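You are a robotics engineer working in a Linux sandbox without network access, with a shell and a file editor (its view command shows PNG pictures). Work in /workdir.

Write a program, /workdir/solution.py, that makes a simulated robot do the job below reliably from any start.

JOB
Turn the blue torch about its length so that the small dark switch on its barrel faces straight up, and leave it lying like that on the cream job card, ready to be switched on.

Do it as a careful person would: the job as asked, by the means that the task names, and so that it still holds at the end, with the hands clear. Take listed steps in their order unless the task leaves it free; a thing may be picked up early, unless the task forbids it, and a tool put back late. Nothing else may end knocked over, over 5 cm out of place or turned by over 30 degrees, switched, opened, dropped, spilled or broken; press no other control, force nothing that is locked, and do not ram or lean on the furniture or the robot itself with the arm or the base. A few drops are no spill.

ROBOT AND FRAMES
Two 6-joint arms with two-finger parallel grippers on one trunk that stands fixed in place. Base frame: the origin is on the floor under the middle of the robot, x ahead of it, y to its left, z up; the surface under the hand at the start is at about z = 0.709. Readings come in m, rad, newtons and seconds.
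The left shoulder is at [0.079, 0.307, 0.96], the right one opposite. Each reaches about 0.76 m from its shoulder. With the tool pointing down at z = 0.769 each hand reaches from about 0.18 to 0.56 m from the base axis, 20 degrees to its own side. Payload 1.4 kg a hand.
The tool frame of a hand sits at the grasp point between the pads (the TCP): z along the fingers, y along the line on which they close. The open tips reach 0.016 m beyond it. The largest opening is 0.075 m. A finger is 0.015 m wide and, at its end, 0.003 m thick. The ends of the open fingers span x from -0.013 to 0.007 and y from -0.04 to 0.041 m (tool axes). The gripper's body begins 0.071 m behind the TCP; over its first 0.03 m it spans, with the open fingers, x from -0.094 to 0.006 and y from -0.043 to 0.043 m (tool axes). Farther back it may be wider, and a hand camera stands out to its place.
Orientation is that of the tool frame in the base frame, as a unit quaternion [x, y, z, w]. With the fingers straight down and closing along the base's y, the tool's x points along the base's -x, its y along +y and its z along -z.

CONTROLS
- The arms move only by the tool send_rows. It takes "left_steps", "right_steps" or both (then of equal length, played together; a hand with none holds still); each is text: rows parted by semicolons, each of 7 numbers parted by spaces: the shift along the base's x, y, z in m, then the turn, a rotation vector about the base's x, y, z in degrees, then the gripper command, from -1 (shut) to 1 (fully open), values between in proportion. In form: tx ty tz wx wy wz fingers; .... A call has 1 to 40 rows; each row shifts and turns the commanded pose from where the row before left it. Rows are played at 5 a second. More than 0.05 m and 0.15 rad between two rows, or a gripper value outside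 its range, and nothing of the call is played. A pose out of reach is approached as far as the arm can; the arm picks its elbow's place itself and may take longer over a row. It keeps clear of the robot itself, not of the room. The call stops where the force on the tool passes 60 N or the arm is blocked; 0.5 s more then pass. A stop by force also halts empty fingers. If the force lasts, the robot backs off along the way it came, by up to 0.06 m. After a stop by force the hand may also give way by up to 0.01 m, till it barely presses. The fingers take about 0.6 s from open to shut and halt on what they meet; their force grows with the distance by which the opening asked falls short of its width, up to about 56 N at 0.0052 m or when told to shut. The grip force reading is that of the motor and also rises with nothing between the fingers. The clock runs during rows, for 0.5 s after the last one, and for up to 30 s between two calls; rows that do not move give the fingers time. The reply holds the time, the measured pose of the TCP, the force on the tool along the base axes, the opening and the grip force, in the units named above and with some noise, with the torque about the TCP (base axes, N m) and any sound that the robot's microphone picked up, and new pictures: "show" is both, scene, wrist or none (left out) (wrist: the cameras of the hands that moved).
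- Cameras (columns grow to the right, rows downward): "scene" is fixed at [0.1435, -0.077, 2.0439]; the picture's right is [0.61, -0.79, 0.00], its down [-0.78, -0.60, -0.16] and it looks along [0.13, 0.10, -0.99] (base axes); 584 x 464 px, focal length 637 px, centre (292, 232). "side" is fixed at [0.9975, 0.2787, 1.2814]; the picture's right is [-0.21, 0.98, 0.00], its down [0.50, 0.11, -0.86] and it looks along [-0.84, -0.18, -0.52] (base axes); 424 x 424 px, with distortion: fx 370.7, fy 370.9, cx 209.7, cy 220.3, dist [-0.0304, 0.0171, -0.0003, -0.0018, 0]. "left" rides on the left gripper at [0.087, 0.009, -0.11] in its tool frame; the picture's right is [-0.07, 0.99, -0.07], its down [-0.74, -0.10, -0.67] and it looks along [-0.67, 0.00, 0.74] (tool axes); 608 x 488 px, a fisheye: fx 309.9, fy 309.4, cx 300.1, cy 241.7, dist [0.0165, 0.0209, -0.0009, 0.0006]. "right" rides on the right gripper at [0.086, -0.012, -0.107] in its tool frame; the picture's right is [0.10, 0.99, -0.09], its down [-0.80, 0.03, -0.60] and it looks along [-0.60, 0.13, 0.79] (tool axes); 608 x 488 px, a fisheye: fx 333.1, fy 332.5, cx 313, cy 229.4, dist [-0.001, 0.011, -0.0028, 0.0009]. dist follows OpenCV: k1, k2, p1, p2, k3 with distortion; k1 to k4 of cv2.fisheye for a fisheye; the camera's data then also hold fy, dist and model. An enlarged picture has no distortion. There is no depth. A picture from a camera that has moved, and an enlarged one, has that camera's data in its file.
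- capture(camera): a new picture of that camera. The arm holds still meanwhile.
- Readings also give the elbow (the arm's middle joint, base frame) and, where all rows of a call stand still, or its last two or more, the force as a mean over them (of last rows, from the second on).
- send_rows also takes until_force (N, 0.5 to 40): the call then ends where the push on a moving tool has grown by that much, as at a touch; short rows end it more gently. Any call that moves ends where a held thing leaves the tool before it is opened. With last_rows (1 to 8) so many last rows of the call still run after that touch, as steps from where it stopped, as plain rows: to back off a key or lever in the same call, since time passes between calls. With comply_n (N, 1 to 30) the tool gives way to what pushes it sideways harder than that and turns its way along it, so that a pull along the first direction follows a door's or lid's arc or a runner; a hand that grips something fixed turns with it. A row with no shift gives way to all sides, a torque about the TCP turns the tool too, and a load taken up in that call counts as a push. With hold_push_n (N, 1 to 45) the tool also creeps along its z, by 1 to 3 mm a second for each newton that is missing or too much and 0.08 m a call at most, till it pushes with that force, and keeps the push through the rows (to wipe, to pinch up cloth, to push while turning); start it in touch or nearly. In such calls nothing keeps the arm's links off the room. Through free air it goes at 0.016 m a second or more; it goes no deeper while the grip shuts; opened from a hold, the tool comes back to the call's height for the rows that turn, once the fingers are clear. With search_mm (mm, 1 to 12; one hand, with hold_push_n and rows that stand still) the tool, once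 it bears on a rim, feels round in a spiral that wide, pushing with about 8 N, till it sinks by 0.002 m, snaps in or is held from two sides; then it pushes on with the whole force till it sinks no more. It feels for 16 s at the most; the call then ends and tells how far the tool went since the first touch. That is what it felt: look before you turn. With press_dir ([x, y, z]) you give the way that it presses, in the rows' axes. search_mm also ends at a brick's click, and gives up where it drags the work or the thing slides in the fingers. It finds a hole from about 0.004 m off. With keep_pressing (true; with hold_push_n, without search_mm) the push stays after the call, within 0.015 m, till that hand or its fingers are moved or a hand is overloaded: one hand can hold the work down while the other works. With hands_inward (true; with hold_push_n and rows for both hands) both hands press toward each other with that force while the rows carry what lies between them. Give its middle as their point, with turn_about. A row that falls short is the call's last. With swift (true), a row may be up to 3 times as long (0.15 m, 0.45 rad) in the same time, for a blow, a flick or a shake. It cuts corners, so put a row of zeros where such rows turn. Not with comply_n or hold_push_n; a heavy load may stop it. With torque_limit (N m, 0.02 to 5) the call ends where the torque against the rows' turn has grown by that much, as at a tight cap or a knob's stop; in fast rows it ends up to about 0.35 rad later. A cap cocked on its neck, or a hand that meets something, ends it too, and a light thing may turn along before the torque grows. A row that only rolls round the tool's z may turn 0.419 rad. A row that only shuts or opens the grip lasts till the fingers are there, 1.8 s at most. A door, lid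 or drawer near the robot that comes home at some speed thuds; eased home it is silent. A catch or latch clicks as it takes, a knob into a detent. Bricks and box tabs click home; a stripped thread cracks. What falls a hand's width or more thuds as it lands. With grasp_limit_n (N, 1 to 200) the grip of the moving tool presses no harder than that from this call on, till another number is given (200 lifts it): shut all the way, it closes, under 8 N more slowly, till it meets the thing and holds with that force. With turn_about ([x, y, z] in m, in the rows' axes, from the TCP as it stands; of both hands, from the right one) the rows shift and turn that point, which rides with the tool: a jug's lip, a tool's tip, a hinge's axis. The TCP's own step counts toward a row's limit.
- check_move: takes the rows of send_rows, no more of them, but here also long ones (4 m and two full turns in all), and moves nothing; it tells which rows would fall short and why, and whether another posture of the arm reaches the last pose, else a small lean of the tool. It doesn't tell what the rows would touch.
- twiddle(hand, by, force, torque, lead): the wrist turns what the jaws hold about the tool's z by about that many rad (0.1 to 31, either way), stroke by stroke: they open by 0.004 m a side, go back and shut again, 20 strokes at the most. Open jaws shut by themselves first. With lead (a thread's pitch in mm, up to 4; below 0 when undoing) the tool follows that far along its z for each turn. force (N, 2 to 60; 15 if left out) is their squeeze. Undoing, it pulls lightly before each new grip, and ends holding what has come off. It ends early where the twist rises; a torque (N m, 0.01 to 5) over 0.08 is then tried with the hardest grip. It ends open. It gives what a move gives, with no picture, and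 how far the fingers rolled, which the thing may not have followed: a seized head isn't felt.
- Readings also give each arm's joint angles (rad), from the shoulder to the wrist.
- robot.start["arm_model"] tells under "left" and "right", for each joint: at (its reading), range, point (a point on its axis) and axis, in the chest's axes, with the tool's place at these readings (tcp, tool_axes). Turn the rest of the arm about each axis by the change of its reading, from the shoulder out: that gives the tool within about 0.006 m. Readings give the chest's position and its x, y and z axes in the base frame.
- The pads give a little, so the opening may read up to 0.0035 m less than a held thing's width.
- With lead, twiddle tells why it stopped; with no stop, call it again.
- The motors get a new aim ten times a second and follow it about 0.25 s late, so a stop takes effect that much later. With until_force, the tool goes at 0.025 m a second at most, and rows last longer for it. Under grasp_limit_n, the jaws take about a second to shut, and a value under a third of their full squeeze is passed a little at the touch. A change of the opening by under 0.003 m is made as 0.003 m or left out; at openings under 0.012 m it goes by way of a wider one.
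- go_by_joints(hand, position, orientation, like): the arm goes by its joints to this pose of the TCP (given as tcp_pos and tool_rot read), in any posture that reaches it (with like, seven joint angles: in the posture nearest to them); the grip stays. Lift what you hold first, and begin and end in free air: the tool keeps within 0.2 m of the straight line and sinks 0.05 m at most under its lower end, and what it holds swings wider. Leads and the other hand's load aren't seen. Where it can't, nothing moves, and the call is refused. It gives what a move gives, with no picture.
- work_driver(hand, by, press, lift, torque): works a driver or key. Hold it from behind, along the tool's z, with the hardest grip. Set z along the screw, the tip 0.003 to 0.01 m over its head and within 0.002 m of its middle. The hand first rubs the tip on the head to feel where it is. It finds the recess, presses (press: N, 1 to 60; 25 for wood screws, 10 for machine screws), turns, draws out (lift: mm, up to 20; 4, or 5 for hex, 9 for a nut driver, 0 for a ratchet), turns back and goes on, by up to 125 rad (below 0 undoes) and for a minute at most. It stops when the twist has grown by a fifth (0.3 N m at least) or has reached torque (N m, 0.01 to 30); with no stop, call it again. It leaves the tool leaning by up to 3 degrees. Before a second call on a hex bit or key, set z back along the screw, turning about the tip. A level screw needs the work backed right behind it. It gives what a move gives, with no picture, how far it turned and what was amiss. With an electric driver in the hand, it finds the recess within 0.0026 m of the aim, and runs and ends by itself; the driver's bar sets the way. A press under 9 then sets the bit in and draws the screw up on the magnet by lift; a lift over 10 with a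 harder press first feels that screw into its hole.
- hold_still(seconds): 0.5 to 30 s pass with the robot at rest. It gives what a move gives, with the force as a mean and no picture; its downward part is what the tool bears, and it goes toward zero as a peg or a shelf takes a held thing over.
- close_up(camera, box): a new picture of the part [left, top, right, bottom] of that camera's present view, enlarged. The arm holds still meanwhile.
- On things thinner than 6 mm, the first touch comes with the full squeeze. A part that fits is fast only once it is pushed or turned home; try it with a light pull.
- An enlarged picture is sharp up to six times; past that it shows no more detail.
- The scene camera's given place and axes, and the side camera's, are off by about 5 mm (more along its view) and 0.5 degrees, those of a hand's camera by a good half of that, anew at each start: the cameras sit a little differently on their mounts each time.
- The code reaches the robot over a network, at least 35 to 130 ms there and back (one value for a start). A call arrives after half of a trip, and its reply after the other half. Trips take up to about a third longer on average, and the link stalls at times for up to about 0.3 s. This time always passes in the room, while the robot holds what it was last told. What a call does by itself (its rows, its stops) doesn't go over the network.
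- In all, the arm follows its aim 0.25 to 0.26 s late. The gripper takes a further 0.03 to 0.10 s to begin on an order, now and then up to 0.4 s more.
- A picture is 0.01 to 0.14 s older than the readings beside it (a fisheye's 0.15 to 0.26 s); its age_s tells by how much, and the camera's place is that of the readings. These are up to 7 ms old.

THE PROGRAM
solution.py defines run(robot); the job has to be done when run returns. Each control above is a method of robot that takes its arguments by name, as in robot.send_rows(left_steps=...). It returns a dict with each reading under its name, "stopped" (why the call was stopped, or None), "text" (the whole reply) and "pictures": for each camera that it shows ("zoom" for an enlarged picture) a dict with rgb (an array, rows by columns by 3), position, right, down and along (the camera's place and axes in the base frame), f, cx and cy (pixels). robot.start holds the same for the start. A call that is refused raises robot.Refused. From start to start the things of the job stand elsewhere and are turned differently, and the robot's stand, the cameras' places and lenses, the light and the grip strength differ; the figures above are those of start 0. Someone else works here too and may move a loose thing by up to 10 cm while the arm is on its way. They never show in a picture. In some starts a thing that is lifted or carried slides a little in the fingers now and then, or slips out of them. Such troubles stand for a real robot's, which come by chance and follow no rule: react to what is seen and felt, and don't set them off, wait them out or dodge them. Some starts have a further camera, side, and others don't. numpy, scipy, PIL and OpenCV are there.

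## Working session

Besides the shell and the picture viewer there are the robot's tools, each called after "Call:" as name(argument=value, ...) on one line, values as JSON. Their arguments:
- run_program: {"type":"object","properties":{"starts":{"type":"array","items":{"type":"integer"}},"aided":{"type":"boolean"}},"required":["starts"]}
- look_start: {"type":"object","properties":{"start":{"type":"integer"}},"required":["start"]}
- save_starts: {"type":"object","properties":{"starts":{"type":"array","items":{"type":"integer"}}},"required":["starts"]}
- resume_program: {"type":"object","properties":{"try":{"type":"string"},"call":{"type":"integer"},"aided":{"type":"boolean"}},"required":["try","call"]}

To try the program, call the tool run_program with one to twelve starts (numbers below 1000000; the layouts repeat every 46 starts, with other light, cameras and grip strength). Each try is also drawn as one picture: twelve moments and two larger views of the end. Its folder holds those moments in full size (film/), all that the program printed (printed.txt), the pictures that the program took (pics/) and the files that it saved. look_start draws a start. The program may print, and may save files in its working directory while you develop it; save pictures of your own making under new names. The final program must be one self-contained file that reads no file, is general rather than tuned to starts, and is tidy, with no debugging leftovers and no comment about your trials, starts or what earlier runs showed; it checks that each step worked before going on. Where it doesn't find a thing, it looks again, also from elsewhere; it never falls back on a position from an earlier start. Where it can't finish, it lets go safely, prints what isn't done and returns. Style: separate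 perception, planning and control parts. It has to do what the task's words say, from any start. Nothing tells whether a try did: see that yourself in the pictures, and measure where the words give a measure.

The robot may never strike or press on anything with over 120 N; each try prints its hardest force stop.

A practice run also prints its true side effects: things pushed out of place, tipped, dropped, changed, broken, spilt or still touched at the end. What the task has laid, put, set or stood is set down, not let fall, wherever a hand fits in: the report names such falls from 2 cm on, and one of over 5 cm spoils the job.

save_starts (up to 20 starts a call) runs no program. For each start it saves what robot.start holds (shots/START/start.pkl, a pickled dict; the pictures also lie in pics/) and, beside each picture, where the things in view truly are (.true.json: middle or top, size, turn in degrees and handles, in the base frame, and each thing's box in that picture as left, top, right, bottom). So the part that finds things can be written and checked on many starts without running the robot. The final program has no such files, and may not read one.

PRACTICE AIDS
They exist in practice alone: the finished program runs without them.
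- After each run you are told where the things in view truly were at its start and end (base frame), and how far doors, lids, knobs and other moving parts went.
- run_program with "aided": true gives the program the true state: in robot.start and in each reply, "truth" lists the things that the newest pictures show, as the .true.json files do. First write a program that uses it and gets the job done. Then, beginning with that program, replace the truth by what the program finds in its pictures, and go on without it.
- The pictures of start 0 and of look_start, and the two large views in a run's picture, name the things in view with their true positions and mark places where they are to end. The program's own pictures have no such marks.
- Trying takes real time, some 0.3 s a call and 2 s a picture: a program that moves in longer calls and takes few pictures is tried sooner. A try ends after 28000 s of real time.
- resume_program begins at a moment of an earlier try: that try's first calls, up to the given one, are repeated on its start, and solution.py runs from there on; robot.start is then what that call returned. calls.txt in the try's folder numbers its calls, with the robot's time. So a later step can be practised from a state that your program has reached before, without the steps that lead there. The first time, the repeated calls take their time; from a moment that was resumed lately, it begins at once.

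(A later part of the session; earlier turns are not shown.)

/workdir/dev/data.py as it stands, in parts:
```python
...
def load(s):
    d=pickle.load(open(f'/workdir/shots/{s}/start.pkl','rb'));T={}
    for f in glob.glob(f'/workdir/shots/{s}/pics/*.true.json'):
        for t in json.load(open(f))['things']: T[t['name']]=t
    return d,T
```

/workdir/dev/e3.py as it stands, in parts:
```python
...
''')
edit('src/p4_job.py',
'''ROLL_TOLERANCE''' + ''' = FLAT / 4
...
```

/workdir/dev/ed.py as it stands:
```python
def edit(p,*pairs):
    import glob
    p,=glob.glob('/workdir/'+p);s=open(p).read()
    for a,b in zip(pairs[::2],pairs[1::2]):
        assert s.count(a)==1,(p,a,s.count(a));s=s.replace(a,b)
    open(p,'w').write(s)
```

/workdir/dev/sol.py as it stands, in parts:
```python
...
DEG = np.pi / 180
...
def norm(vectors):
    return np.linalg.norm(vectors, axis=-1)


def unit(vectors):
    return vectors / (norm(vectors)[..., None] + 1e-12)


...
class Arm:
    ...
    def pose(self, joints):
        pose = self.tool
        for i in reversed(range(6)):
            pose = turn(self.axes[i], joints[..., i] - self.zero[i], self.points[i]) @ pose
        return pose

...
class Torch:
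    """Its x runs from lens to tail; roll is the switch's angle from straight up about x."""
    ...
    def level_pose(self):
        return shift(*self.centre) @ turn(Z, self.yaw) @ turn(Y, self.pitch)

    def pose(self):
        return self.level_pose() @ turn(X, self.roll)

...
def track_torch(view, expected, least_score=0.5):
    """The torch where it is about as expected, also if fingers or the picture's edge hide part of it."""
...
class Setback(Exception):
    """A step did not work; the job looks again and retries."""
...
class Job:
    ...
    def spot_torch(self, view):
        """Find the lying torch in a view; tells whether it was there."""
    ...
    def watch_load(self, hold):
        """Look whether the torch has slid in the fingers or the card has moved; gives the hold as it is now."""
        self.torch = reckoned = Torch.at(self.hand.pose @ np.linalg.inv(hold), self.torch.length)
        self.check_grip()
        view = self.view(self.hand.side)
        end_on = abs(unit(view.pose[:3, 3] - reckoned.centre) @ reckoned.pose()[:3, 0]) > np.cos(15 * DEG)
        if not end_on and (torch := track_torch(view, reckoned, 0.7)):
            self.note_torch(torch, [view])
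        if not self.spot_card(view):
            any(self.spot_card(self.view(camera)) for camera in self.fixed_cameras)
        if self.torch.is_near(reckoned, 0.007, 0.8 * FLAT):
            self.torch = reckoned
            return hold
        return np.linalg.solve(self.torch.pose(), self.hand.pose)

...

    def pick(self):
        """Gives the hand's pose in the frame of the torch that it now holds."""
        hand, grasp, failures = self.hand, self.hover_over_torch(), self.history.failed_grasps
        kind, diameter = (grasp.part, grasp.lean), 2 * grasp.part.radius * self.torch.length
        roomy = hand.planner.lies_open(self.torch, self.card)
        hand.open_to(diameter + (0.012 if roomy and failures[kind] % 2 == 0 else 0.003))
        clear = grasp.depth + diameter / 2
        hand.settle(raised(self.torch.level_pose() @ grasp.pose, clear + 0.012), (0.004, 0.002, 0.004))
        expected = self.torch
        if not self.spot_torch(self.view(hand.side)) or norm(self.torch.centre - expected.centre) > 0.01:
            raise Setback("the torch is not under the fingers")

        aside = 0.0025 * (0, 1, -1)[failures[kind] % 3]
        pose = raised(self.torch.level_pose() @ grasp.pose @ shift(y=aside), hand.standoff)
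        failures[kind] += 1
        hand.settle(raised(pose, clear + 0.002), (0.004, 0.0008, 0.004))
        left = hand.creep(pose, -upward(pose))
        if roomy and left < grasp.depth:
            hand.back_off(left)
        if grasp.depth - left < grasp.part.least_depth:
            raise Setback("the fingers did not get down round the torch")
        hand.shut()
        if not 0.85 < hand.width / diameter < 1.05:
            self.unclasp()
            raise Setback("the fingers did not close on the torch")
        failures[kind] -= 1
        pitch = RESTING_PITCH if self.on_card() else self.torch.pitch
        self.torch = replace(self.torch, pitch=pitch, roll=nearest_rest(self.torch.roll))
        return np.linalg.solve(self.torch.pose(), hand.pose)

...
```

Call:
run_program(starts=[87,176,33,53,71,76,81,60], aided=true)

```text
start 87: the program ran to its end; ended at 1560 s after 1171 calls; force stops 0; side effects: held was pushed out of place; picture: runs/053_start87/film.png
truly, at the start (base frame, m): torch middle [0.564, 0.089, 0.747], turned 175.0 degrees; job card middle [0.603, -0.069, 0.723], turned 168.0 degrees; shaft blank middle [0.668, -0.292, 0.89], turned 169.0 degrees; shaft blank middle [0.682, -0.281, 0.896], turned 167.0 degrees; driving dog middle [0.523, -0.391, 0.729], turned 148.0 degrees; shaft blank middle [0.681, -0.315, 0.89], turned -20.0 degrees; shaft blank middle [0.691, -0.323, 0.904], turned -12.0 degrees; shaft blank middle [0.7, -0.313, 0.901], turned -10.0 degrees; shaft blank middle [0.692, -0.352, 0.897], turned -18.0 degrees; shaft blank middle [0.725, -0.285, 0.903], turned 173.0 degrees; shaft blank middle [0.684, -0.366, 0.89], turned -22.0 degrees; shaft blank middle [0.71, -0.326, 0.896], turned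 -14.0 degrees; shaft blank middle [0.566, 0.111, 0.731], turned -96.0 degrees; shaft blank middle [0.708, -0.342, 0.89], turned -24.0 degrees; shaft blank middle [0.749, -0.246, 0.89], turned 77.0 degrees; shaft blank middle [0.777, -0.27, 0.896], turned 78.0 degrees
truly, at the end (base frame, m): torch middle [0.609, -0.032, 0.745], turned 125.0 degrees; job card middle [0.603, -0.068, 0.723], turned 163.0 degrees; driving dog middle [0.523, -0.391, 0.729], turned 148.0 degrees; feed handwheel middle [0.221, -0.733, 0.819], turned to 0.0 degrees (shut -720.0, open 720.0); shaft blank middle [0.528, -0.536, 0.727], turned 177.0 degrees; feed rate knob middle [0.274, -0.812, 0.92], turned to 0.0 degrees (shut 0.0, open 180.0); infeed lever middle [0.35, -0.807, 0.923], turned to 0.0 degrees (shut 0.0, open 50.0); shaft blank middle [0.668, -0.292, 0.89], turned 169.0 degrees; spark-out knob middle [0.116, -0.799, 0.924], turned to 0.0 degrees (shut 0.0, open 180.0); shaft blank middle [0.684, -0.366, 0.89], turned -22.0 degrees; shaft blank middle [0.681, -0.315, 0.89], turned -20.0 degrees; shaft blank middle [0.692, -0.352, 0.897], turned -18.0 degrees
truly, parts that move: feed handwheel turns from -720 (shut) to 720 (open) degrees: 0 at the start, 0 to 0 on the way, 0 at the end; dog screw stem slides from 0 (shut) to 3 (open) mm: -0 at the start, -0 to -0 on the way, -0 at the end; dog thumb screw turns from 0 (shut) to 810 (open) degrees: 0 at the start, 0 to 0 on the way, 0 at the end; yellow gauge case lid turns from 0 (shut) to 110 (open) degrees: -0 at the start, -0 to -0 on the way, -0 at the end; spark-out knob turns from 0 (shut) to 180 (open) degrees: 0 at the start, 0 to 0 on the way, 0 at the end; infeed lever turns from 0 (shut) to 50 (open) degrees: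 0 at the start, 0 to 0 on the way, 0 at the end; feed rate knob turns from 0 (shut) to 180 (open) degrees: 0 at the start, 0 to 0 on the way, 0 at the end

start 176: the program ran to its end; ended at 250 s after 161 calls; force stops 0; side effects: none; picture: runs/053_start176/film.png
truly, at the start (base frame, m): torch middle [0.342, 0.143, 0.704], turned -171.0 degrees; job card middle [0.435, 0.024, 0.683], turned -116.0 degrees; dark green tray middle [0.349, 0.218, 0.697], turned -173.0 degrees; shaft blank middle [0.337, 0.167, 0.69], turned -83.0 degrees; shaft blank middle [0.539, -0.178, 0.841], turned -174.0 degrees; shaft blank middle [0.589, -0.156, 0.854], turned -171.0 degrees; shaft blank middle [0.612, -0.221, 0.848], turned -6.0 degrees; shaft blank middle [0.635, -0.188, 0.842], turned -4.0 degrees; dog thumb screw middle [0.448, -0.304, 0.688], turned to 0.0 degrees (shut 0.0, open 810.0); driving dog middle [0.418, -0.321, 0.688], turned -151.0 degrees; red parts bin middle [0.461, 0.428, 0.707], turned -152.0 degrees; shaft blank middle [0.647, -0.212, 0.848], turned -9.0 degrees; shaft blank middle [0.645, -0.235, 0.841], turned -5.0 degrees; yellow gauge case lid middle [0.644, 0.084, 0.709], turned to -0.0 degrees (shut 0.0, open 110.0); shaft blank middle [0.666, -0.233, 0.841], turned -3.0 degrees; steel shaft stand middle [0.358, 0.51, 0.701], turned -162.0 degrees
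truly, at the end (base frame, m): torch middle [0.413, 0.03, 0.703], turned -159.0 degrees; job card middle [0.438, 0.023, 0.683], turned -115.0 degrees; steel shaft stand middle [0.358, 0.51, 0.701], turned -162.0 degrees; driving dog middle [0.418, -0.321, 0.688], turned -151.0 degrees; dark green tray middle [0.349, 0.218, 0.697], turned -173.0 degrees; red parts bin middle [0.461, 0.428, 0.707], turned -152.0 degrees; dog thumb screw middle [0.448, -0.304, 0.688], turned to 0.0 degrees (shut 0.0, open 810.0); shaft blank middle [0.465, -0.434, 0.686], turned -169.0 degrees; shaft blank middle [0.539, -0.178, 0.841], turned -174.0 degrees; feed handwheel middle [0.225, -0.686, 0.773], turned to 0.0 degrees (shut -720.0, open 720.0); infeed lever middle [0.362, -0.725, 0.873], turned to 0.0 degrees (shut 0.0, open 50.0); shaft blank middle [0.337, 0.167, 0.69], turned -83.0 degrees; feed rate knob middle [0.292, -0.747, 0.87], turned to 0.0 degrees (shut 0.0, open 180.0); second dwell knob middle [0.42, -0.728, 0.87], turned to 0.0 degrees (shut 0.0, open 180.0); shaft blank middle [0.612, -0.221, 0.848], turned -6.0 degrees; spark-out knob middle [0.144, -0.77, 0.874], turned to 0.0 degrees (shut 0.0, open 180.0)
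truly, parts that move: dog thumb screw turns from 0 (shut) to 810 (open) degrees: 0 at the start, 0 to 0 on the way, 0 at the end; yellow gauge case lid turns from 0 (shut) to 110 (open) degrees: -0 at the start, -0 to -0 on the way, -0 at the end; comparator plunger slides from 0 (shut) to 11 (open) mm: -0 at the start, -0 to -0 on the way, -0 at the end; comparator lever turns from 0 (shut) to 50 (open) degrees: -0 at the start, -0 to -0 on the way, -0 at the end; feed handwheel turns from -720 (shut) to 720 (open) degrees: 0 at the start, 0 to 0 on the way, 0 at the end; infeed lever turns from 0 (shut) to 50 (open) degrees: 0 at the start, 0 to 0 on the way, 0 at the end; feed rate knob turns from 0 (shut) to 180 (open) degrees: 0 at the start, 0 to 0 on the way, 0 at the end; second dwell knob turns from 0 (shut) to 180 (open) degrees: 0 at the start, 0 to 0 on the way, 0 at the end

start 33: the program ran to its end; ended at 708 s after 509 calls; force stops 0; side effects: none; picture: runs/053_start33/film.png
truly, at the start (base frame, m): torch middle [0.594, 0.103, 0.768], turned -134.0 degrees; job card middle [0.634, -0.066, 0.714], turned -161.0 degrees; dark green tray middle [0.526, 0.183, 0.73], turned -136.0 degrees; shaft blank middle [0.548, 0.132, 0.723], turned -46.0 degrees; red parts bin middle [0.474, 0.402, 0.74], turned -149.0 degrees; steel shaft stand middle [0.422, 0.5, 0.733], turned -96.0 degrees
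truly, at the end (base frame, m): torch middle [0.619, -0.035, 0.738], turned 168.0 degrees; job card middle [0.631, -0.061, 0.714], turned -155.0 degrees; steel shaft stand middle [0.422, 0.5, 0.733], turned -96.0 degrees; red parts bin middle [0.474, 0.402, 0.74], turned -149.0 degrees; comparator lever middle [0.497, 0.638, 0.826], turned to -0.0 degrees (shut 0.0, open 50.0); dark green tray middle [0.526, 0.183, 0.73], turned -136.0 degrees
truly, parts that move: comparator plunger slides from 0 (shut) to 12 (open) mm: -0 at the start, -0 to -0 on the way, -0 at the end; green comparator button slides from 0 (shut) to 3 (open) mm: -0 at the start, -0 to -0 on the way, -0 at the end; comparator lever turns from 0 (shut) to 50 (open) degrees: -0 at the start, -0 to -0 on the way, -0 at the end; dog thumb screw turns from 0 (shut) to 810 (open) degrees: 0 at the start, 0 to 0 on the way, 0 at the end; yellow gauge case lid turns from 0 (shut) to 110 (open) degrees: -0 at the start, -0 to -0 on the way, -0 at the end; dog screw stem slides from 0 (shut) to 3 (open) mm: -0 at the start, -0 to -0 on the way, -0 at the end

start 53: the program ran to its end; ended at 1240 s after 892 calls; force stops 0; side effects: none; picture: runs/053_start53/film.png
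truly, at the start (base frame, m): torch middle [0.375, 0.02, 0.724], turned -171.0 degrees; job card middle [0.342, -0.179, 0.703], turned 174.0 degrees; shaft blank middle [0.385, 0.095, 0.711], turned -86.0 degrees; shaft blank middle [0.603, -0.237, 0.871], turned -14.0 degrees; shaft blank middle [0.607, -0.234, 0.878], turned -10.0 degrees; shaft blank middle [0.609, -0.263, 0.872], turned -16.0 degrees; dark green tray middle [0.4, 0.146, 0.717], turned -176.0 degrees; shaft blank middle [0.615, -0.225, 0.875], turned -8.0 degrees; dog thumb screw middle [0.467, -0.347, 0.709], turned to 0.0 degrees (shut 0.0, open 810.0); driving dog middle [0.45, -0.379, 0.709], turned -118.0 degrees; shaft blank middle [0.625, -0.236, 0.871], turned -11.0 degrees; shaft blank middle [0.639, -0.229, 0.868], turned -17.0 degrees; shaft blank middle [0.638, -0.196, 0.877], turned 175.0 degrees; shaft blank middle [0.641, -0.25, 0.871], turned -13.0 degrees; shaft blank middle [0.644, -0.266, 0.871], turned -20.0 degrees; shaft blank middle [0.648, -0.245, 0.865], turned -24.0 degrees
truly, at the end (base frame, m): torch middle [0.355, -0.153, 0.725], turned 134.0 degrees; job card middle [0.342, -0.178, 0.703], turned 177.0 degrees; driving dog middle [0.45, -0.379, 0.709], turned -118.0 degrees; dog thumb screw middle [0.467, -0.347, 0.709], turned to 0.0 degrees (shut 0.0, open 810.0); red parts bin middle [0.496, 0.316, 0.727], turned -178.0 degrees; steel shaft stand middle [0.515, 0.424, 0.722], turned 165.0 degrees; shaft blank middle [0.609, -0.263, 0.872], turned -16.0 degrees; shaft blank middle [0.603, -0.237, 0.871], turned -14.0 degrees; shaft blank middle [0.607, -0.234, 0.878], turned -10.0 degrees; dark green tray middle [0.4, 0.146, 0.717], turned -176.0 degrees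; shaft blank middle [0.615, -0.225, 0.875], turned -8.0 degrees; shaft blank middle [0.492, -0.528, 0.707], turned -172.0 degrees; shaft blank middle [0.625, -0.236, 0.871], turned -11.0 degrees; shaft blank middle [0.644, -0.266, 0.871], turned -20.0 degrees; shaft blank middle [0.641, -0.25, 0.871], turned -13.0 degrees; shaft blank middle [0.639, -0.229, 0.868], turned -17.0 degrees
truly, parts that move: dog thumb screw turns from 0 (shut) to 810 (open) degrees: 0 at the start, 0 to 0 on the way, 0 at the end; dog screw stem slides from 0 (shut) to 3 (open) mm: -0 at the start, -0 to -0 on the way, -0 at the end; yellow gauge case lid turns from 0 (shut) to 110 (open) degrees: -0 at the start, -0 to -0 on the way, -0 at the end

start 71: the program ran to its end; ended at 277 s after 152 calls; force stops 0; side effects: none; picture: runs/053_start71/film.png
truly, at the start (base frame, m): torch middle [0.354, -0.014, 0.77], turned 171.0 degrees; job card middle [0.225, -0.228, 0.717], turned 46.0 degrees; driving dog middle [0.356, -0.408, 0.723], turned -167.0 degrees; shaft blank middle [0.519, -0.321, 0.883], turned -169.0 degrees; dog thumb screw middle [0.392, -0.4, 0.723], turned to 0.0 degrees (shut 0.0, open 810.0); shaft blank middle [0.528, -0.305, 0.889], turned -171.0 degrees; shaft blank middle [0.54, -0.337, 0.883], turned 2.0 degrees; shaft blank middle [0.549, -0.344, 0.889], turned 5.0 degrees; shaft blank middle [0.549, -0.367, 0.883], turned 2.0 degrees; shaft blank middle [0.552, -0.34, 0.897], turned 10.0 degrees; shaft blank middle [0.557, -0.328, 0.894], turned 12.0 degrees; shaft blank middle [0.564, -0.367, 0.89], turned 4.0 degrees; shaft blank middle [0.562, -0.383, 0.883], turned 0.0 degrees; shaft blank middle [0.571, -0.336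, 0.889], turned 8.0 degrees; shaft blank middle [0.574, -0.351, 0.883], turned -2.0 degrees; shaft blank middle [0.569, -0.293, 0.896], turned -165.0 degrees
truly, at the end (base frame, m): torch middle [0.258, -0.245, 0.741], turned -113.0 degrees; job card middle [0.224, -0.227, 0.717], turned 46.0 degrees; shaft blank middle [0.519, -0.321, 0.883], turned -169.0 degrees; driving dog middle [0.356, -0.408, 0.723], turned -167.0 degrees; shaft blank middle [0.528, -0.305, 0.889], turned -171.0 degrees; dog thumb screw middle [0.392, -0.4, 0.723], turned to 0.0 degrees (shut 0.0, open 810.0); shaft blank middle [0.54, -0.337, 0.883], turned 2.0 degrees; shaft blank middle [0.549, -0.344, 0.889], turned 5.0 degrees; shaft blank middle [0.549, -0.367, 0.883], turned 2.0 degrees; shaft blank middle [0.552, -0.34, 0.897], turned 10.0 degrees; shaft blank middle [0.557, -0.328, 0.894], turned 12.0 degrees; shaft blank middle [0.564, -0.367, 0.89], turned 4.0 degrees; shaft blank middle [0.562, -0.383, 0.883], turned 0.0 degrees; shaft blank middle [0.571, -0.336, 0.889], turned 8.0 degrees; shaft blank middle [0.376, -0.547, 0.721], turned 178.0 degrees; shaft blank middle [0.574, -0.351, 0.883], turned -2.0 degrees
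truly, parts that move: dog thumb screw turns from 0 (shut) to 810 (open) degrees: 0 at the start, 0 to 0 on the way, 0 at the end; dog screw stem slides from 0 (shut) to 3 (open) mm: -0 at the start, -0 to -0 on the way, -0 at the end; yellow gauge case lid turns from 0 (shut) to 110 (open) degrees: -0 at the start, -0 to -0 on the way, -0 at the end

start 76: the program ran to its end; ended at 637 s after 437 calls; force stops 0; side effects: none; picture: runs/053_start76/film.png
truly, at the start (base frame, m): torch middle [0.735, 0.086, 0.818], turned -180.0 degrees; job card middle [0.587, -0.087, 0.789], turned -25.0 degrees
truly, at the end (base frame, m): torch middle [0.575, -0.115, 0.815], turned -165.0 degrees; job card middle [0.576, -0.086, 0.789], turned -29.0 degrees
truly, parts that move: dog thumb screw turns from 0 (shut) to 810 (open) degrees: 0 at the start, 0 to 0 on the way, 0 at the end; dog screw stem slides from -1 (shut) to 3 (open) mm: -0 at the start, -0 to -0 on the way, -0 at the end; yellow gauge case lid turns from 0 (shut) to 110 (open) degrees: -0 at the start, -0 to -0 on the way, -0 at the end

start 81: the program ran to its end; ended at 208 s after 142 calls; force stops 0; side effects: none; picture: runs/053_start81/film.png
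truly, at the start (base frame, m): torch middle [0.548, 0.092, 0.729], turned -129.0 degrees; job card middle [0.64, -0.085, 0.704], turned 26.0 degrees; green comparator button middle [0.388, 0.624, 0.83], slid to -0.0 (shut 0.0, open 0.003); comparator plunger middle [0.362, 0.58, 0.775], slid to -0.0 (shut 0.0, open 0.011); comparator lever middle [0.434, 0.583, 0.812], turned to -0.0 degrees (shut 0.0, open 50.0); steel shaft stand middle [0.272, 0.445, 0.723], turned -121.0 degrees; red parts bin middle [0.423, 0.364, 0.729], turned -134.0 degrees; felt wiping pad middle [0.137, 0.584, 0.714]; rubber stamp middle [0.209, 0.72, 0.741], turned -126.0 degrees; blue parts bin middle [0.337, 0.791, 0.729], turned -133.0 degrees; ink pad middle [0.164, 0.847, 0.71], turned -46.0 degrees; shaft blank middle [0.518, 0.104, 0.711], turned -39.0 degrees; dark green tray middle [0.491, 0.15, 0.717], turned -129.0 degrees; oil pot middle [0.272, 0.926, 0.734], turned -136.0 degrees
truly, at the end (base frame, m): torch middle [0.632, -0.071, 0.726], turned 170.0 degrees; job card middle [0.645, -0.094, 0.704], turned 29.0 degrees; steel shaft stand middle [0.272, 0.445, 0.723], turned -121.0 degrees; comparator plunger middle [0.362, 0.58, 0.775], slid to -0.0 (shut 0.0, open 0.011); red parts bin middle [0.423, 0.364, 0.729], turned -134.0 degrees; green comparator button middle [0.388, 0.624, 0.83], slid to -0.0 (shut 0.0, open 0.003); comparator lever middle [0.434, 0.583, 0.812], turned to -0.0 degrees (shut 0.0, open 50.0); felt wiping pad middle [0.137, 0.584, 0.714]; dark green tray middle [0.491, 0.15, 0.717], turned -129.0 degrees; rubber stamp middle [0.209, 0.72, 0.741], turned -126.0 degrees
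truly, parts that move: green comparator button slides from 0 (shut) to 3 (open) mm: -0 at the start, -0 to -0 on the way, -0 at the end; comparator plunger slides from 0 (shut) to 11 (open) mm: -0 at the start, -0 to -0 on the way, -0 at the end; comparator lever turns from 0 (shut) to 50 (open) degrees: -0 at the start, -0 to -0 on the way, -0 at the end; dog thumb screw turns from 0 (shut) to 810 (open) degrees: 0 at the start, 0 to 0 on the way, 0 at the end; yellow gauge case lid turns from 0 (shut) to 110 (open) degrees: -0 at the start, -0 to -0 on the way, -0 at the end

start 60: the program ran to its end; ended at 440 s after 310 calls; force stops 0; side effects: none; picture: runs/053_start60/film.png
truly, at the start (base frame, m): torch middle [0.727, 0.108, 0.813], turned 178.0 degrees; job card middle [0.583, -0.094, 0.787], turned 67.0 degrees
truly, at the end (base frame, m): torch middle [0.594, -0.114, 0.814], turned 23.0 degrees; job card middle [0.57, -0.104, 0.787], turned 67.0 degrees; feed handwheel middle [0.429, -0.747, 0.892], turned to 0.0 degrees (shut -720.0, open 720.0)
truly, parts that move: feed handwheel turns from -720 (shut) to 720 (open) degrees: 0 at the start, 0 to 0 on the way, 0 at the end; dog thumb screw turns from 0 (shut) to 810 (open) degrees: 0 at the start, 0 to 0 on the way, 0 at the end; dog screw stem slides from -1 (shut) to 3 (open) mm: 0 at the start, 0 to 0 on the way, 0 at the end
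```

```bash
cd /workdir && cp dev/solution_045.py solution.py && cd dev && python summ.py 053; grep "end drift" ../runs/053*/printed.txt
```

```text
33 <the torch is not under the fingers.> r50:rest19 r46/18:(1>18) <the torch was not seen lying on the card.> <slip> r42/18:rest-54 <slip> ~ ~ r38/-18:(1>18) r46/18:(1>18) r42/18:(0>1) => ('scene', '1.3', '17') DONE
53 <the torch was not seen where it had been.> r14:rest20 r14/18:(2>18) r10/-18:(1>18) r10/18:(-3>-18) r14/-18:(1>18) r14/-18:(2>18) r14/18:(1>18) r10/-18:(0>18) r6/18:(0>18) r6/18:(0>18) r10/-18:(-1>-18) r18/18:(-1>-18) r14/-18:(1>18) r10/-18:(0>-18) r14/18:(0>0) => ('scene', '0.5', '18') DONE
60 l50/18H:rest18 ~ r-26/18:(-2>-18) r-26/-18:(3>18) r-26/18:(2>3) => ('scene', '2.6', '15') DONE
71 r-6:rest20 r-10/18:(1>2) => ('scene', '-2.5', '20') DONE
76 l42/-18H:rest11 r26/18:(1>18) l50/-18:(1>18) l50/18:(1>18) <the torch was not seen lying on the card.> r22/18:(1>18) r26/-18:(0>2) => ('scene', '-0.6', '20') DONE
81 r38:rest20 r38/18:(1>2) => ('scene', '3.2', '16') DONE
87 <slip> l46:rest-162 l42/-18:rest-126 l46/-18:rest-90 l38/-18:rest20 <the torch was not seen lying on the card.> l42/18:(1>18) l42/18:(1>18) r38/18:(1>18) r30/-18:(0>-18) r50/18:(1>18) ~ r38/-18:(6>18) r30/-18:(1>18) r30/-18:(-1>-18) <slip> l42/-18:(0>-18) <the torch is not under the fingers.> <the torch is not under the fingers.> <the torch is not under the fingers.> <the torch is not under the fingers.> <the torch is not under the fingers.> <the torch is not under the fingers.> <the torch is not under the fingers.> <the torch is not under the fingers.> <the torch was not seen where it had been.> <the torch is not under the fingers.> <the torch is not under the fingers.> <the torch is not under the fingers.> => ('left', '-17.8', '36') ['Not done: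 the switch does not face straight up.']
176 l18:rest-54 l38/-18:rest-19 l30/-18:(2>2) => ('scene', '3.8', '16') DONE
../runs/053_start176/printed.txt:end drift [ 3.3 -1.5] 1.0
../runs/053_start33/printed.txt:end drift [-3.8  7.3] 7.9
../runs/053_start53/printed.txt:end drift [-0.3  3.5] 3.3
../runs/053_start60/printed.txt:end drift [-9.6  4.1] 0.9
../runs/053_start71/printed.txt:end drift [-1.6  1.9] 0.6
../runs/053_start76/printed.txt:end drift [-8.5  3.2] -2.6
../runs/053_start81/printed.txt:end drift [ 1.5 -6.4] 4.3
../runs/053_start87/printed.txt:end drift [0.1 1.7] -5.9
```

```bash
cd /workdir && md5sum solution.py; grep -n -B7 "not under the fingers" runs/053_start87/printed.txt | cut -c1-170 | head -34; grep -n -B4 "not under the fingers" runs/051_start87/printed.txt | cut -c1-170 | head -10; grep -n -B4 "not under the fingers" runs/053_start33/printed.txt | cut -c1-170; grep '   !' runs/053_start87/printed.txt | cut -c1-200 | sort | uniq -c; cd dev; python - <<'E'
import glob,cv2,numpy as np
F=sorted(glob.glob('/workdir/runs/053_start87/pics/*scene.png'),key=lambda f:int(f.split('/')[-1].split('_')[0]))
print([f.split('/')[-1][:-10] for f in F])
a,b=(cv2.imread(f) for f in (F[1],F[-1]))
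cv2.imwrite('d.png',np.hstack([a,b]))
E
```

```text
e5086b079da047d29cc6e4b2cd0775a7  solution.py
437-      relax F [-1.7, 1.2, -0.5] w 0.0289 tilt 18
438-      open tilt 36 jump [1.6 0.1 1.9]
439-      v161 left card True [ 0.61  -0.055  0.717] 163.7 | err [ 6.7 12.7 -5.7]
440-[1306] v161 left torch [ 0.614 -0.02   0.737] yaw -55.0 pitch 2.9 roll -18.5 | err [ 5.1 12.  -8.1] 0.0 tilt 36  sc 0.76
441-grasp left pitch 50 lean -18 flip False at 0.46 cost 13.7 open True
442-[1310] v162 left torch [ 0.612 -0.019  0.733] yaw -55.2 pitch 3.2 roll -17.7 | err [  3.2  13.3 -11.5] -0.2 tilt 36  sc 0.83
443-      settle [ 2.  -0.4  3. ] F [6.6, -1.8, -1.0] w 0.0437
444:Setback: the torch is not under the fingers.
445-[1327] v164 scene torch [ 0.617 -0.023  0.731] yaw -56.0 pitch 1.7 roll -22.5 | err [  7.9   9.5 -14. ] -1.0 tilt 36  sc 0.85
446-      v164 scene card True [ 0.61  -0.055  0.717] 163.7 | err [ 6.7 12.7 -5.7]
447-grasp left pitch 50 lean -18 flip False at 0.46 cost 14.4 open True
448-[1335] v165 left torch [ 0.613 -0.021  0.736] yaw -55.4 pitch 2.9 roll -17.3 | err [ 3.5 10.7 -9.3] -0.4 tilt 36  sc 0.87
449-      settle [ 0.3  1.8 -0.8] F [-12.6, 5.3, 2.3] w 0.0433
450:Setback: the torch is not under the fingers.
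451-[1348] v167 scene torch [ 0.618 -0.023  0.729] yaw -55.9 pitch 1.8 roll -22.4 | err [  9.2   8.8 -16.2] -0.9 tilt 36  sc 0.85
452-      v167 scene card True [ 0.61  -0.055  0.717] 163.7 | err [ 6.7 12.7 -5.7]
453-grasp left pitch 50 lean -18 flip False at 0.46 cost 15.0 open True
454-[1356] v168 left torch [ 0.613 -0.021  0.736] yaw -55.4 pitch 2.9 roll -17.1 | err [ 3.6 10.6 -9.4] -0.4 tilt 36  sc 0.84
455-      settle [-1.5  0.8  0.3] F [-6.8, 3.3, 1.5] w 0.0433
456:Setback: the torch is not under the fingers.
457-[1370] v170 scene torch [ 0.617 -0.023  0.731] yaw -55.9 pitch 1.8 roll -22.3 | err [  8.    9.5 -14. ] -0.9 tilt 36  sc 0.85
458-      v170 scene card True [ 0.61  -0.055  0.717] 163.7 | err [ 6.7 12.7 -5.7]
459-grasp left pitch 50 lean -18 flip False at 0.46 cost 15.0 open True
460-[1378] v171 left torch [ 0.612 -0.021  0.736] yaw -55.4 pitch 2.9 roll -17.2 | err [ 3.3 10.7 -9.1] -0.4 tilt 36  sc 0.84
461-      settle [-0.4  1.1 -2.5] F [5.3, -1.7, -0.5] w 0.0433
462:Setback: the torch is not under the fingers.
463-[1392] v173 scene torch [ 0.618 -0.023  0.729] yaw -55.8 pitch 1.9 roll -22.4 | err [  8.9   9.  -15.5] -0.8 tilt 36  sc 0.85
464-      v173 scene card True [ 0.61  -0.055  0.717] 163.7 | err [ 6.7 12.7 -5.7]
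465-grasp left pitch 50 lean -18 flip False at 0.46 cost 14.6 open True
466-[1400] v174 left torch [ 0.612 -0.022  0.736] yaw -55.4 pitch 2.9 roll -17.2 | err [ 3.4 10.4 -9.3] -0.4 tilt 36  sc 0.96
467-      settle [ 2.3 -1.1  2.8] F [-6.7, 3.7, 2.0] w 0.0433
468:Setback: the torch is not under the fingers.
469-[1413] v176 scene torch [ 0.617 -0.023  0.731] yaw -55.9 pitch 1.7 roll -22.5 | err [  8.1   9.4 -14.4] -0.9 tilt 36  sc 0.85
470-      v176 scene card True [ 0.61  -0.055  0.717] 163.7 | err [ 6.7 12.7 -5.7]
563-      v212 scene card True [ 0.613 -0.072  0.72 ] 158.0 | err [ 7.7  9.4 -3. ]
564-grasp left pitch 50 lean -18 flip False at 0.46 cost 16.5 open True
565-[1714] v213 left torch [ 0.622 -0.026  0.739] yaw -50.6 pitch 2.6 roll -17.4 | err [ 3.3  8.8 -6. ] -0.6 tilt 36  sc 0.87
566-      settle [-0.1  0.5 -0. ] F [-0.1, 0.3, 1.0] w 0.0429
567:Setback: the torch is not under the fingers.
--
569-      v215 scene card True [ 0.613 -0.072  0.72 ] 158.0 | err [ 7.7  9.4 -3. ]
570-grasp left pitch 50 lean -18 flip False at 0.46 cost 16.5 open True
571-[1738] v216 left torch [ 0.622 -0.027  0.739] yaw -50.6 pitch 2.6 roll -17.4 | err [ 3.2  8.3 -6. ] -0.6 tilt 36  sc 0.84
572-      settle [ 1.3 -0.4 -2.1] F [-5.2, 3.1, 0.3] w 0.0426
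13-   right [-0.4  0.3 -0.2 -0.9 -0.5  2.8] [1.6 1.2 2.1] [ 0.1 -0.  -0. ]
14-grasp right pitch 50 lean 0 flip False at 0.46 cost 28.4 open False
15-[45] v8 right torch [0.598 0.107 0.765] yaw 46.2 pitch 3.2 roll 20.1 | err [ 3.9  4.1 -3.2] 0.2 tilt 0  sc 1.00
16-      settle [-1.3 -0.2 -0.9] F [-6.8, -5.0, 0.6] w 0.0332
17:Setback: the torch is not under the fingers.
      1    ! send_rows stopped in row 3 (left hand): the held thing left the tool; the commanded pose is now the measured one ['stopped in row 3 (left hand): the held thing left the tool; the commanded pose i
      1    ! send_rows stopped in row 3 (right hand): the held thing left the tool; the commanded pose is now the measured one ['stopped in row 3 (right hand): the held thing left the tool; the commanded pose
['000', '004', '035', '046', '080', '225', '235', '252', '293', '305', '596', '905', '1006', '1070', '1120', '1130', '1140', '1150', '1160', '1170', '1181', '1191', '1196', '1206', '1216']
```

View /workdir/dev/d.png

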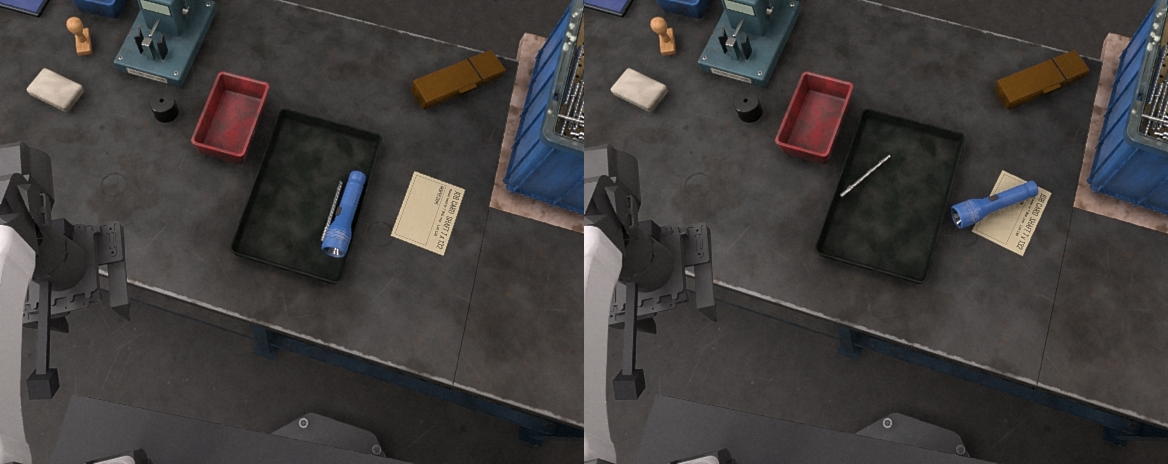

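```bash
cd /workdir && sed -n 14,36p runs/053_start87/printed.txt | cut -c1-150 | grep -v "  add"; cd dev; python - <<'E'
import glob,cv2,numpy as np,pickle
F={int(f.split('/')[-1].split('_')[0]):f for f in glob.glob('/workdir/runs/053_start87/pics/*.png')}
K=sorted(F);print([k for k in K if 1120<=k<=1131],[k for k in K if k<=47])
a=cv2.imread(F[35])[60:330,180:520];b=cv2.imread(F[[k for k in K if k<1130][-1]])
cv2.imwrite('d.png',np.hstack([cv2.resize(a,(614,488)),b]))
# slips over the tray and how far the shaft next to the torch went
import re
for f in sorted(glob.glob('/workdir/runs/0[2-5]*/log.pkl')):
    t=open(f.replace('log.pkl','printed.txt')).read();first=t.split('open tilt')[0]
    if 'left the tool' in first: print(f.split('/')[3],first.count('Setback: the left arm stopped')+first.count('Setback: the right arm stopped'),'after place' if 'place edge' in first.split('left the tool')[0] else 'at lift',end='; ')
print(len(glob.glob('/workdir/runs/0[2-5]*/log.pkl')))
E
grep -n "def track_torch" -A28 ../src/p1_perception.py; grep -n "RIM_HEIGHT =" ../src/*.py
```

```text
[92] v16 scene torch [0.564 0.096 0.751] yaw -7.0 pitch 3.6 roll -53.2 | err [-0.4  7.1  4.2] -2.0 tilt 72  sc 0.84
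      v16 scene card True [ 0.616 -0.066  0.718] 168.4 | err [13.2  2.7 -4.8]
grasp left pitch 34 lean -18 flip False at 0.17 cost 41.0 open False
[99] v17 left torch [0.564 0.096 0.742] yaw -7.1 pitch 3.9 roll -53.4 | err [-0.4  7.1 -5.4] -2.1 tilt 72  sc 0.94
      settle [ 2.6 -0.1  2.8] F [-2.7, 2.6, 2.0] w 0.0479
[102] v18 left torch [0.564 0.096 0.741] yaw -7.0 pitch 3.7 roll -50.5 | err [-0.3  7.  -5.7] -2.0 tilt 72  sc 0.94
      settle [ 1.6 -0.1 -0. ] F [1.7, -0.3, 1.0] w 0.0479
      creep [ 0.5 -2.1  2.2] F [-3.4, 2.1, 5.6] w 0.0479 [0.716, 0.778]
      shut 0.252 L F [-6.6, 2.9, 5.3] w 0.0426
   ! send_rows stopped in row 3 (left hand): the held thing left the tool; the commanded pose is now the measured one ['stopped in row 3 (left hand): 
Setback: the left arm stopped: stopped in row 3 (left hand): the held thing left the tool; the commanded pose is now the measured one.
[134] v19 scene torch [0.56  0.118 0.752] yaw -13.0 pitch 3.7 roll -54.0 | err [-1.4  7.7  9. ] -1.0 tilt 143 unseen sc 0.89
      v19 scene card True [ 0.616 -0.066  0.718] 168.4 | err [13.2  2.7 -4.8]
grasp left pitch 38 lean -18 flip False at 0.17 cost 40.9 open False
[142] v20 left torch [0.56  0.118 0.741] yaw -13.0 pitch 3.9 roll -162.0 | err [-1.4  8.  -1.8] -1.0 tilt 143 unseen sc 1.00
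grasp left pitch 46 lean 0 flip False at 0.46 cost 75.4 open False
[1120, 1123, 1126, 1130] [0, 4, 5, 8, 10, 13, 15, 18, 21, 26, 29, 31, 34, 35, 38, 40, 43, 46]
022_start0 0 after place; 023_start0 0 after place; 024_start0 0 after place; 025_start11 0 at lift; 025_start13 0 at lift; 026_start0 3 after place; 026_start16 1 after place; 026_start20 1 after place; 028_start35 2 after place; 029_start27 1 after place; 029_start33 1 after place; 030_start33 1 after place; 030_start46 1 after place; 030_start81 1 after place; 031_start33 0 after place; 031_start68 0 after place; 036_start4 1 at lift; 037_start67 1 after place; 053_start87 1 at lift; 119
277:def track_torch(view, expected, least_score=0.5):
278-    """The torch where it is about as expected, also if fingers or the picture's edge hide part of it."""
279-    parts = [blob for blob in blue_blobs(view) if covered_share(view, blob, expected) > 0]
280-    if not parts:
281-        return None
282-    blob = np.any(parts, axis=0)
283-    edge, tangents = (part[::len(part) // 250 + 1] for part in outline(view, blob, view.blue))
284-    rays, beyond = view.rays(edge), view.rays(edge + tangents[:, ::-1] * [-1, 1])
285-    near = silhouette_gaps(view, rays, expected) * view.pixel_size(expected.centre) < 0.025
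286-    if near.sum() < 40:
287-        return None
288-    torch, _ = fit_torch(view, rays[near], expected)
289-    gaps = silhouette_gaps(view, rays, torch)
290-    round_lens = (gaps < 0) & (silhouette_gaps(view, beyond, torch) < gaps)
291-    if (near & ~round_lens).sum() < 40:
292-        return None
293-    torch, score = fit_torch(view, rays[near & ~round_lens], torch)
294-    return torch if score > least_score and covered_share(view, blob, torch) >= 0.6 else None
295-
296-
297-def switch_evidence(view, torch):
298-    """For each of ROLLS: above zero where the barrel is dark at the switch's station, below where it is blue."""
299-    pose = torch.level_pose()
300-    radial = turn(X, ROLLS)[:, :3, 2]
301-
302-    def blueness(stations):
303-        rings = (np.subtract(stations, 0.5)[:, None, None] * X + 0.096 * radial) * torch.length
304-        pixels = view.project(apply(pose, rings))
305-        return sample(view.blue, pixels) * view.frames(pixels, 0)
../src/p1_perception.py:17:RIM_HEIGHT = 0.036
```

View /workdir/dev/d.png

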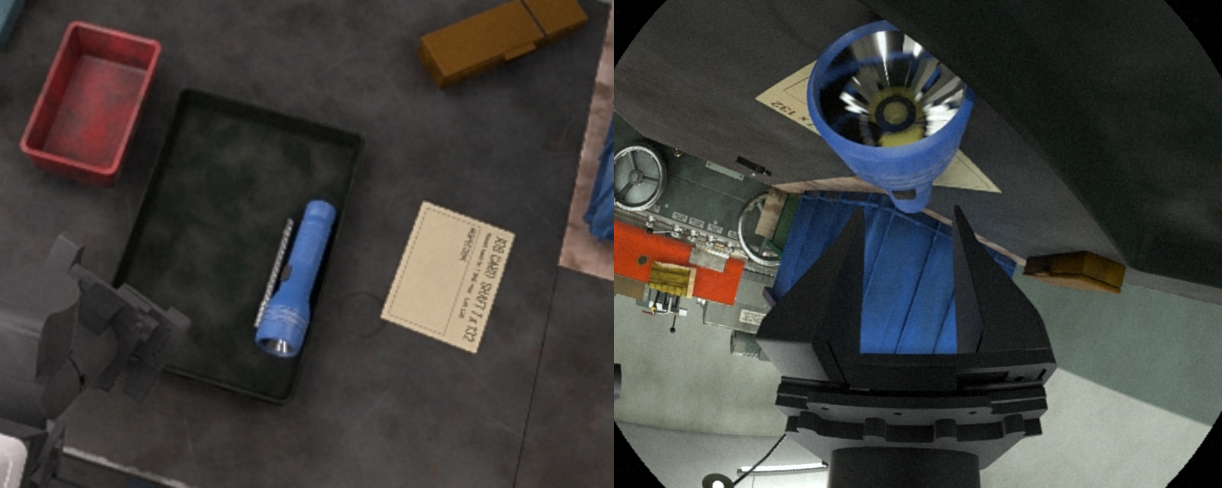

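```bash
cd /workdir/dev && grep -n "def pixel_size" -B8 -A8 ../src/p1_perception.py; python - <<'E'
import glob,json,cv2
from sol import *
F={int(f.split('/')[-1].split('_')[0]):f for f in glob.glob('/workdir/runs/053_start87/pics/*.png')}
import pickle
L=pickle.load(open('/workdir/runs/053_start87/log.pkl','rb'))
A=[]
for n,v in enumerate(L['views']):
    if v['by'] in('pick','_pick0') and v['torch']:
        t=Torch(**v['torch']);A.append((n,round(np.degrees(np.arccos(abs(unit(v['pose'][:3,3]-t.centre)@t.pose()[:3,0]))))))
print(A)
cv2.imwrite('d.png',np.hstack([cv2.imread(F[k])[90:300,200:480] for k in (35,46,80)]))
E
```

```text
130-        angle = np.minimum(np.arctan2(norm(rays[..., :2]), rays[..., 2]), 1.5)[..., None]
131-        flat = unit(rays[..., :2]) * (angle if self.fisheye else np.tan(angle))
132-        return self._distort(flat) * self.focal + self.middle
133-
134-    def on_plane(self, pixels, height):
135-        rays = self.rays(pixels) @ self.pose[:3, :3].T
136-        return self.pose[:3, 3] + rays * (height - self.pose[2, 3]) / np.minimum(rays[..., 2:], -0.05)
137-
138:    def pixel_size(self, point):
139-        return norm(point - self.pose[:3, 3]) / self.focal[0]
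140-
141-    def frames(self, pixels, border=4):
142-        return ((pixels >= border) & (pixels < self.extent - border)).all(-1)
143-
144-
145-def sample(image, pixels):
146-    return ndimage.map_coordinates(image, [pixels[..., 1], pixels[..., 0]], order=1, mode="nearest")
[(18, 26), (22, 20), (28, 25), (33, 26), (42, 28), (51, 24), (72, 25), (89, 27), (98, 34), (105, 16), (117, 27), (128, 34), (137, 33), (146, 21), (150, 24), (163, 17), (166, 17), (169, 16), (172, 16), (175, 17), (178, 18), (181, 17), (184, 17), (189, 20), (192, 21), (195, 21)]
```

View /workdir/dev/d.png

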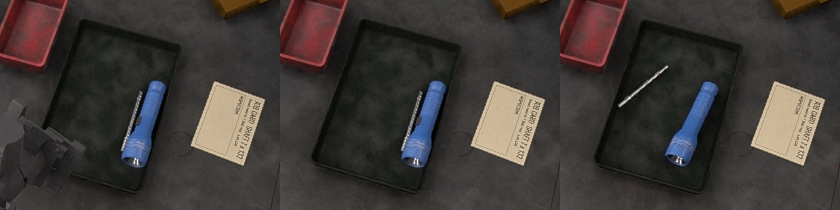

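```bash
cd /workdir/dev && python - <<'E'
from ed import edit
edit('src/p1_perception.py',
'''    def frames(self, pixels, border=4):
''','''    def sees_end_on(self, torch, angle):
        return abs(unit(self.pose[:3, 3] - torch.centre) @ torch.pose()[:3, 0]) > np.cos(angle)

    def frames(self, pixels, border=4):
''')
edit('src/p4_job.py',
'''        end_on = abs(unit(view.pose[:3, 3] - reckoned.centre) @ reckoned.pose()[:3, 0]) > np.cos(15 * DEG)
        if not end_on and (torch := track_torch(view, reckoned, 0.7)):
''','''        if not view.sees_end_on(reckoned, 15 * DEG) and (torch := track_torch(view, reckoned, 0.7)):
''',
'''        expected = self.torch
        if not self.spot_torch(self.view(hand.side)) or norm(self.torch.centre - expected.centre) > 0.01:
            raise Setback("the torch is not under the fingers")
''','''        self.check_aim(grasp)
''',
'''    def pick(self):
''','''    def check_aim(self, grasp):
        """Look once more from close by. An end-on view may not show the torch; then the one from above stands."""
        view, expected = self.view(self.hand.side), self.torch
        if not (self.spot_torch(view) or view.sees_end_on(expected, 25 * DEG)):
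            self.hand.planner.shunned_poses.append(expected.level_pose() @ grasp.pose)
            raise Setback("the torch was not seen under the fingers")
        if norm(self.torch.centre - expected.centre) > 0.01:
            raise Setback("the torch has moved from under the fingers")

    def pick(self):
''')
E
./build.sh; awk 'length>120' sol.py; python -c "import sol"; python -m pyflakes sol.py; cp sol.py ../solution.py; cp sol.py solution_054.py; cp ../src/*.py src_v12/; md5sum ../solution.py; diff solution_045.py sol.py | grep -c '^[<>]'; python - <<'E'
import random
r=random.SystemRandom();S=[r.randrange(1000,1000000) for _ in range(12)];print(S,[s%46 for s in S])
E
```

```text
bdc2a1afda285eb1366fd058e2061fae  ../solution.py
117
[854384, 147188, 343841, 152000, 198922, 655196, 978739, 391942, 480596, 974340, 586882, 608586] [26, 34, 37, 16, 18, 18, 43, 22, 34, 14, 14, 6]
python3.13: No module named pyflakes
```

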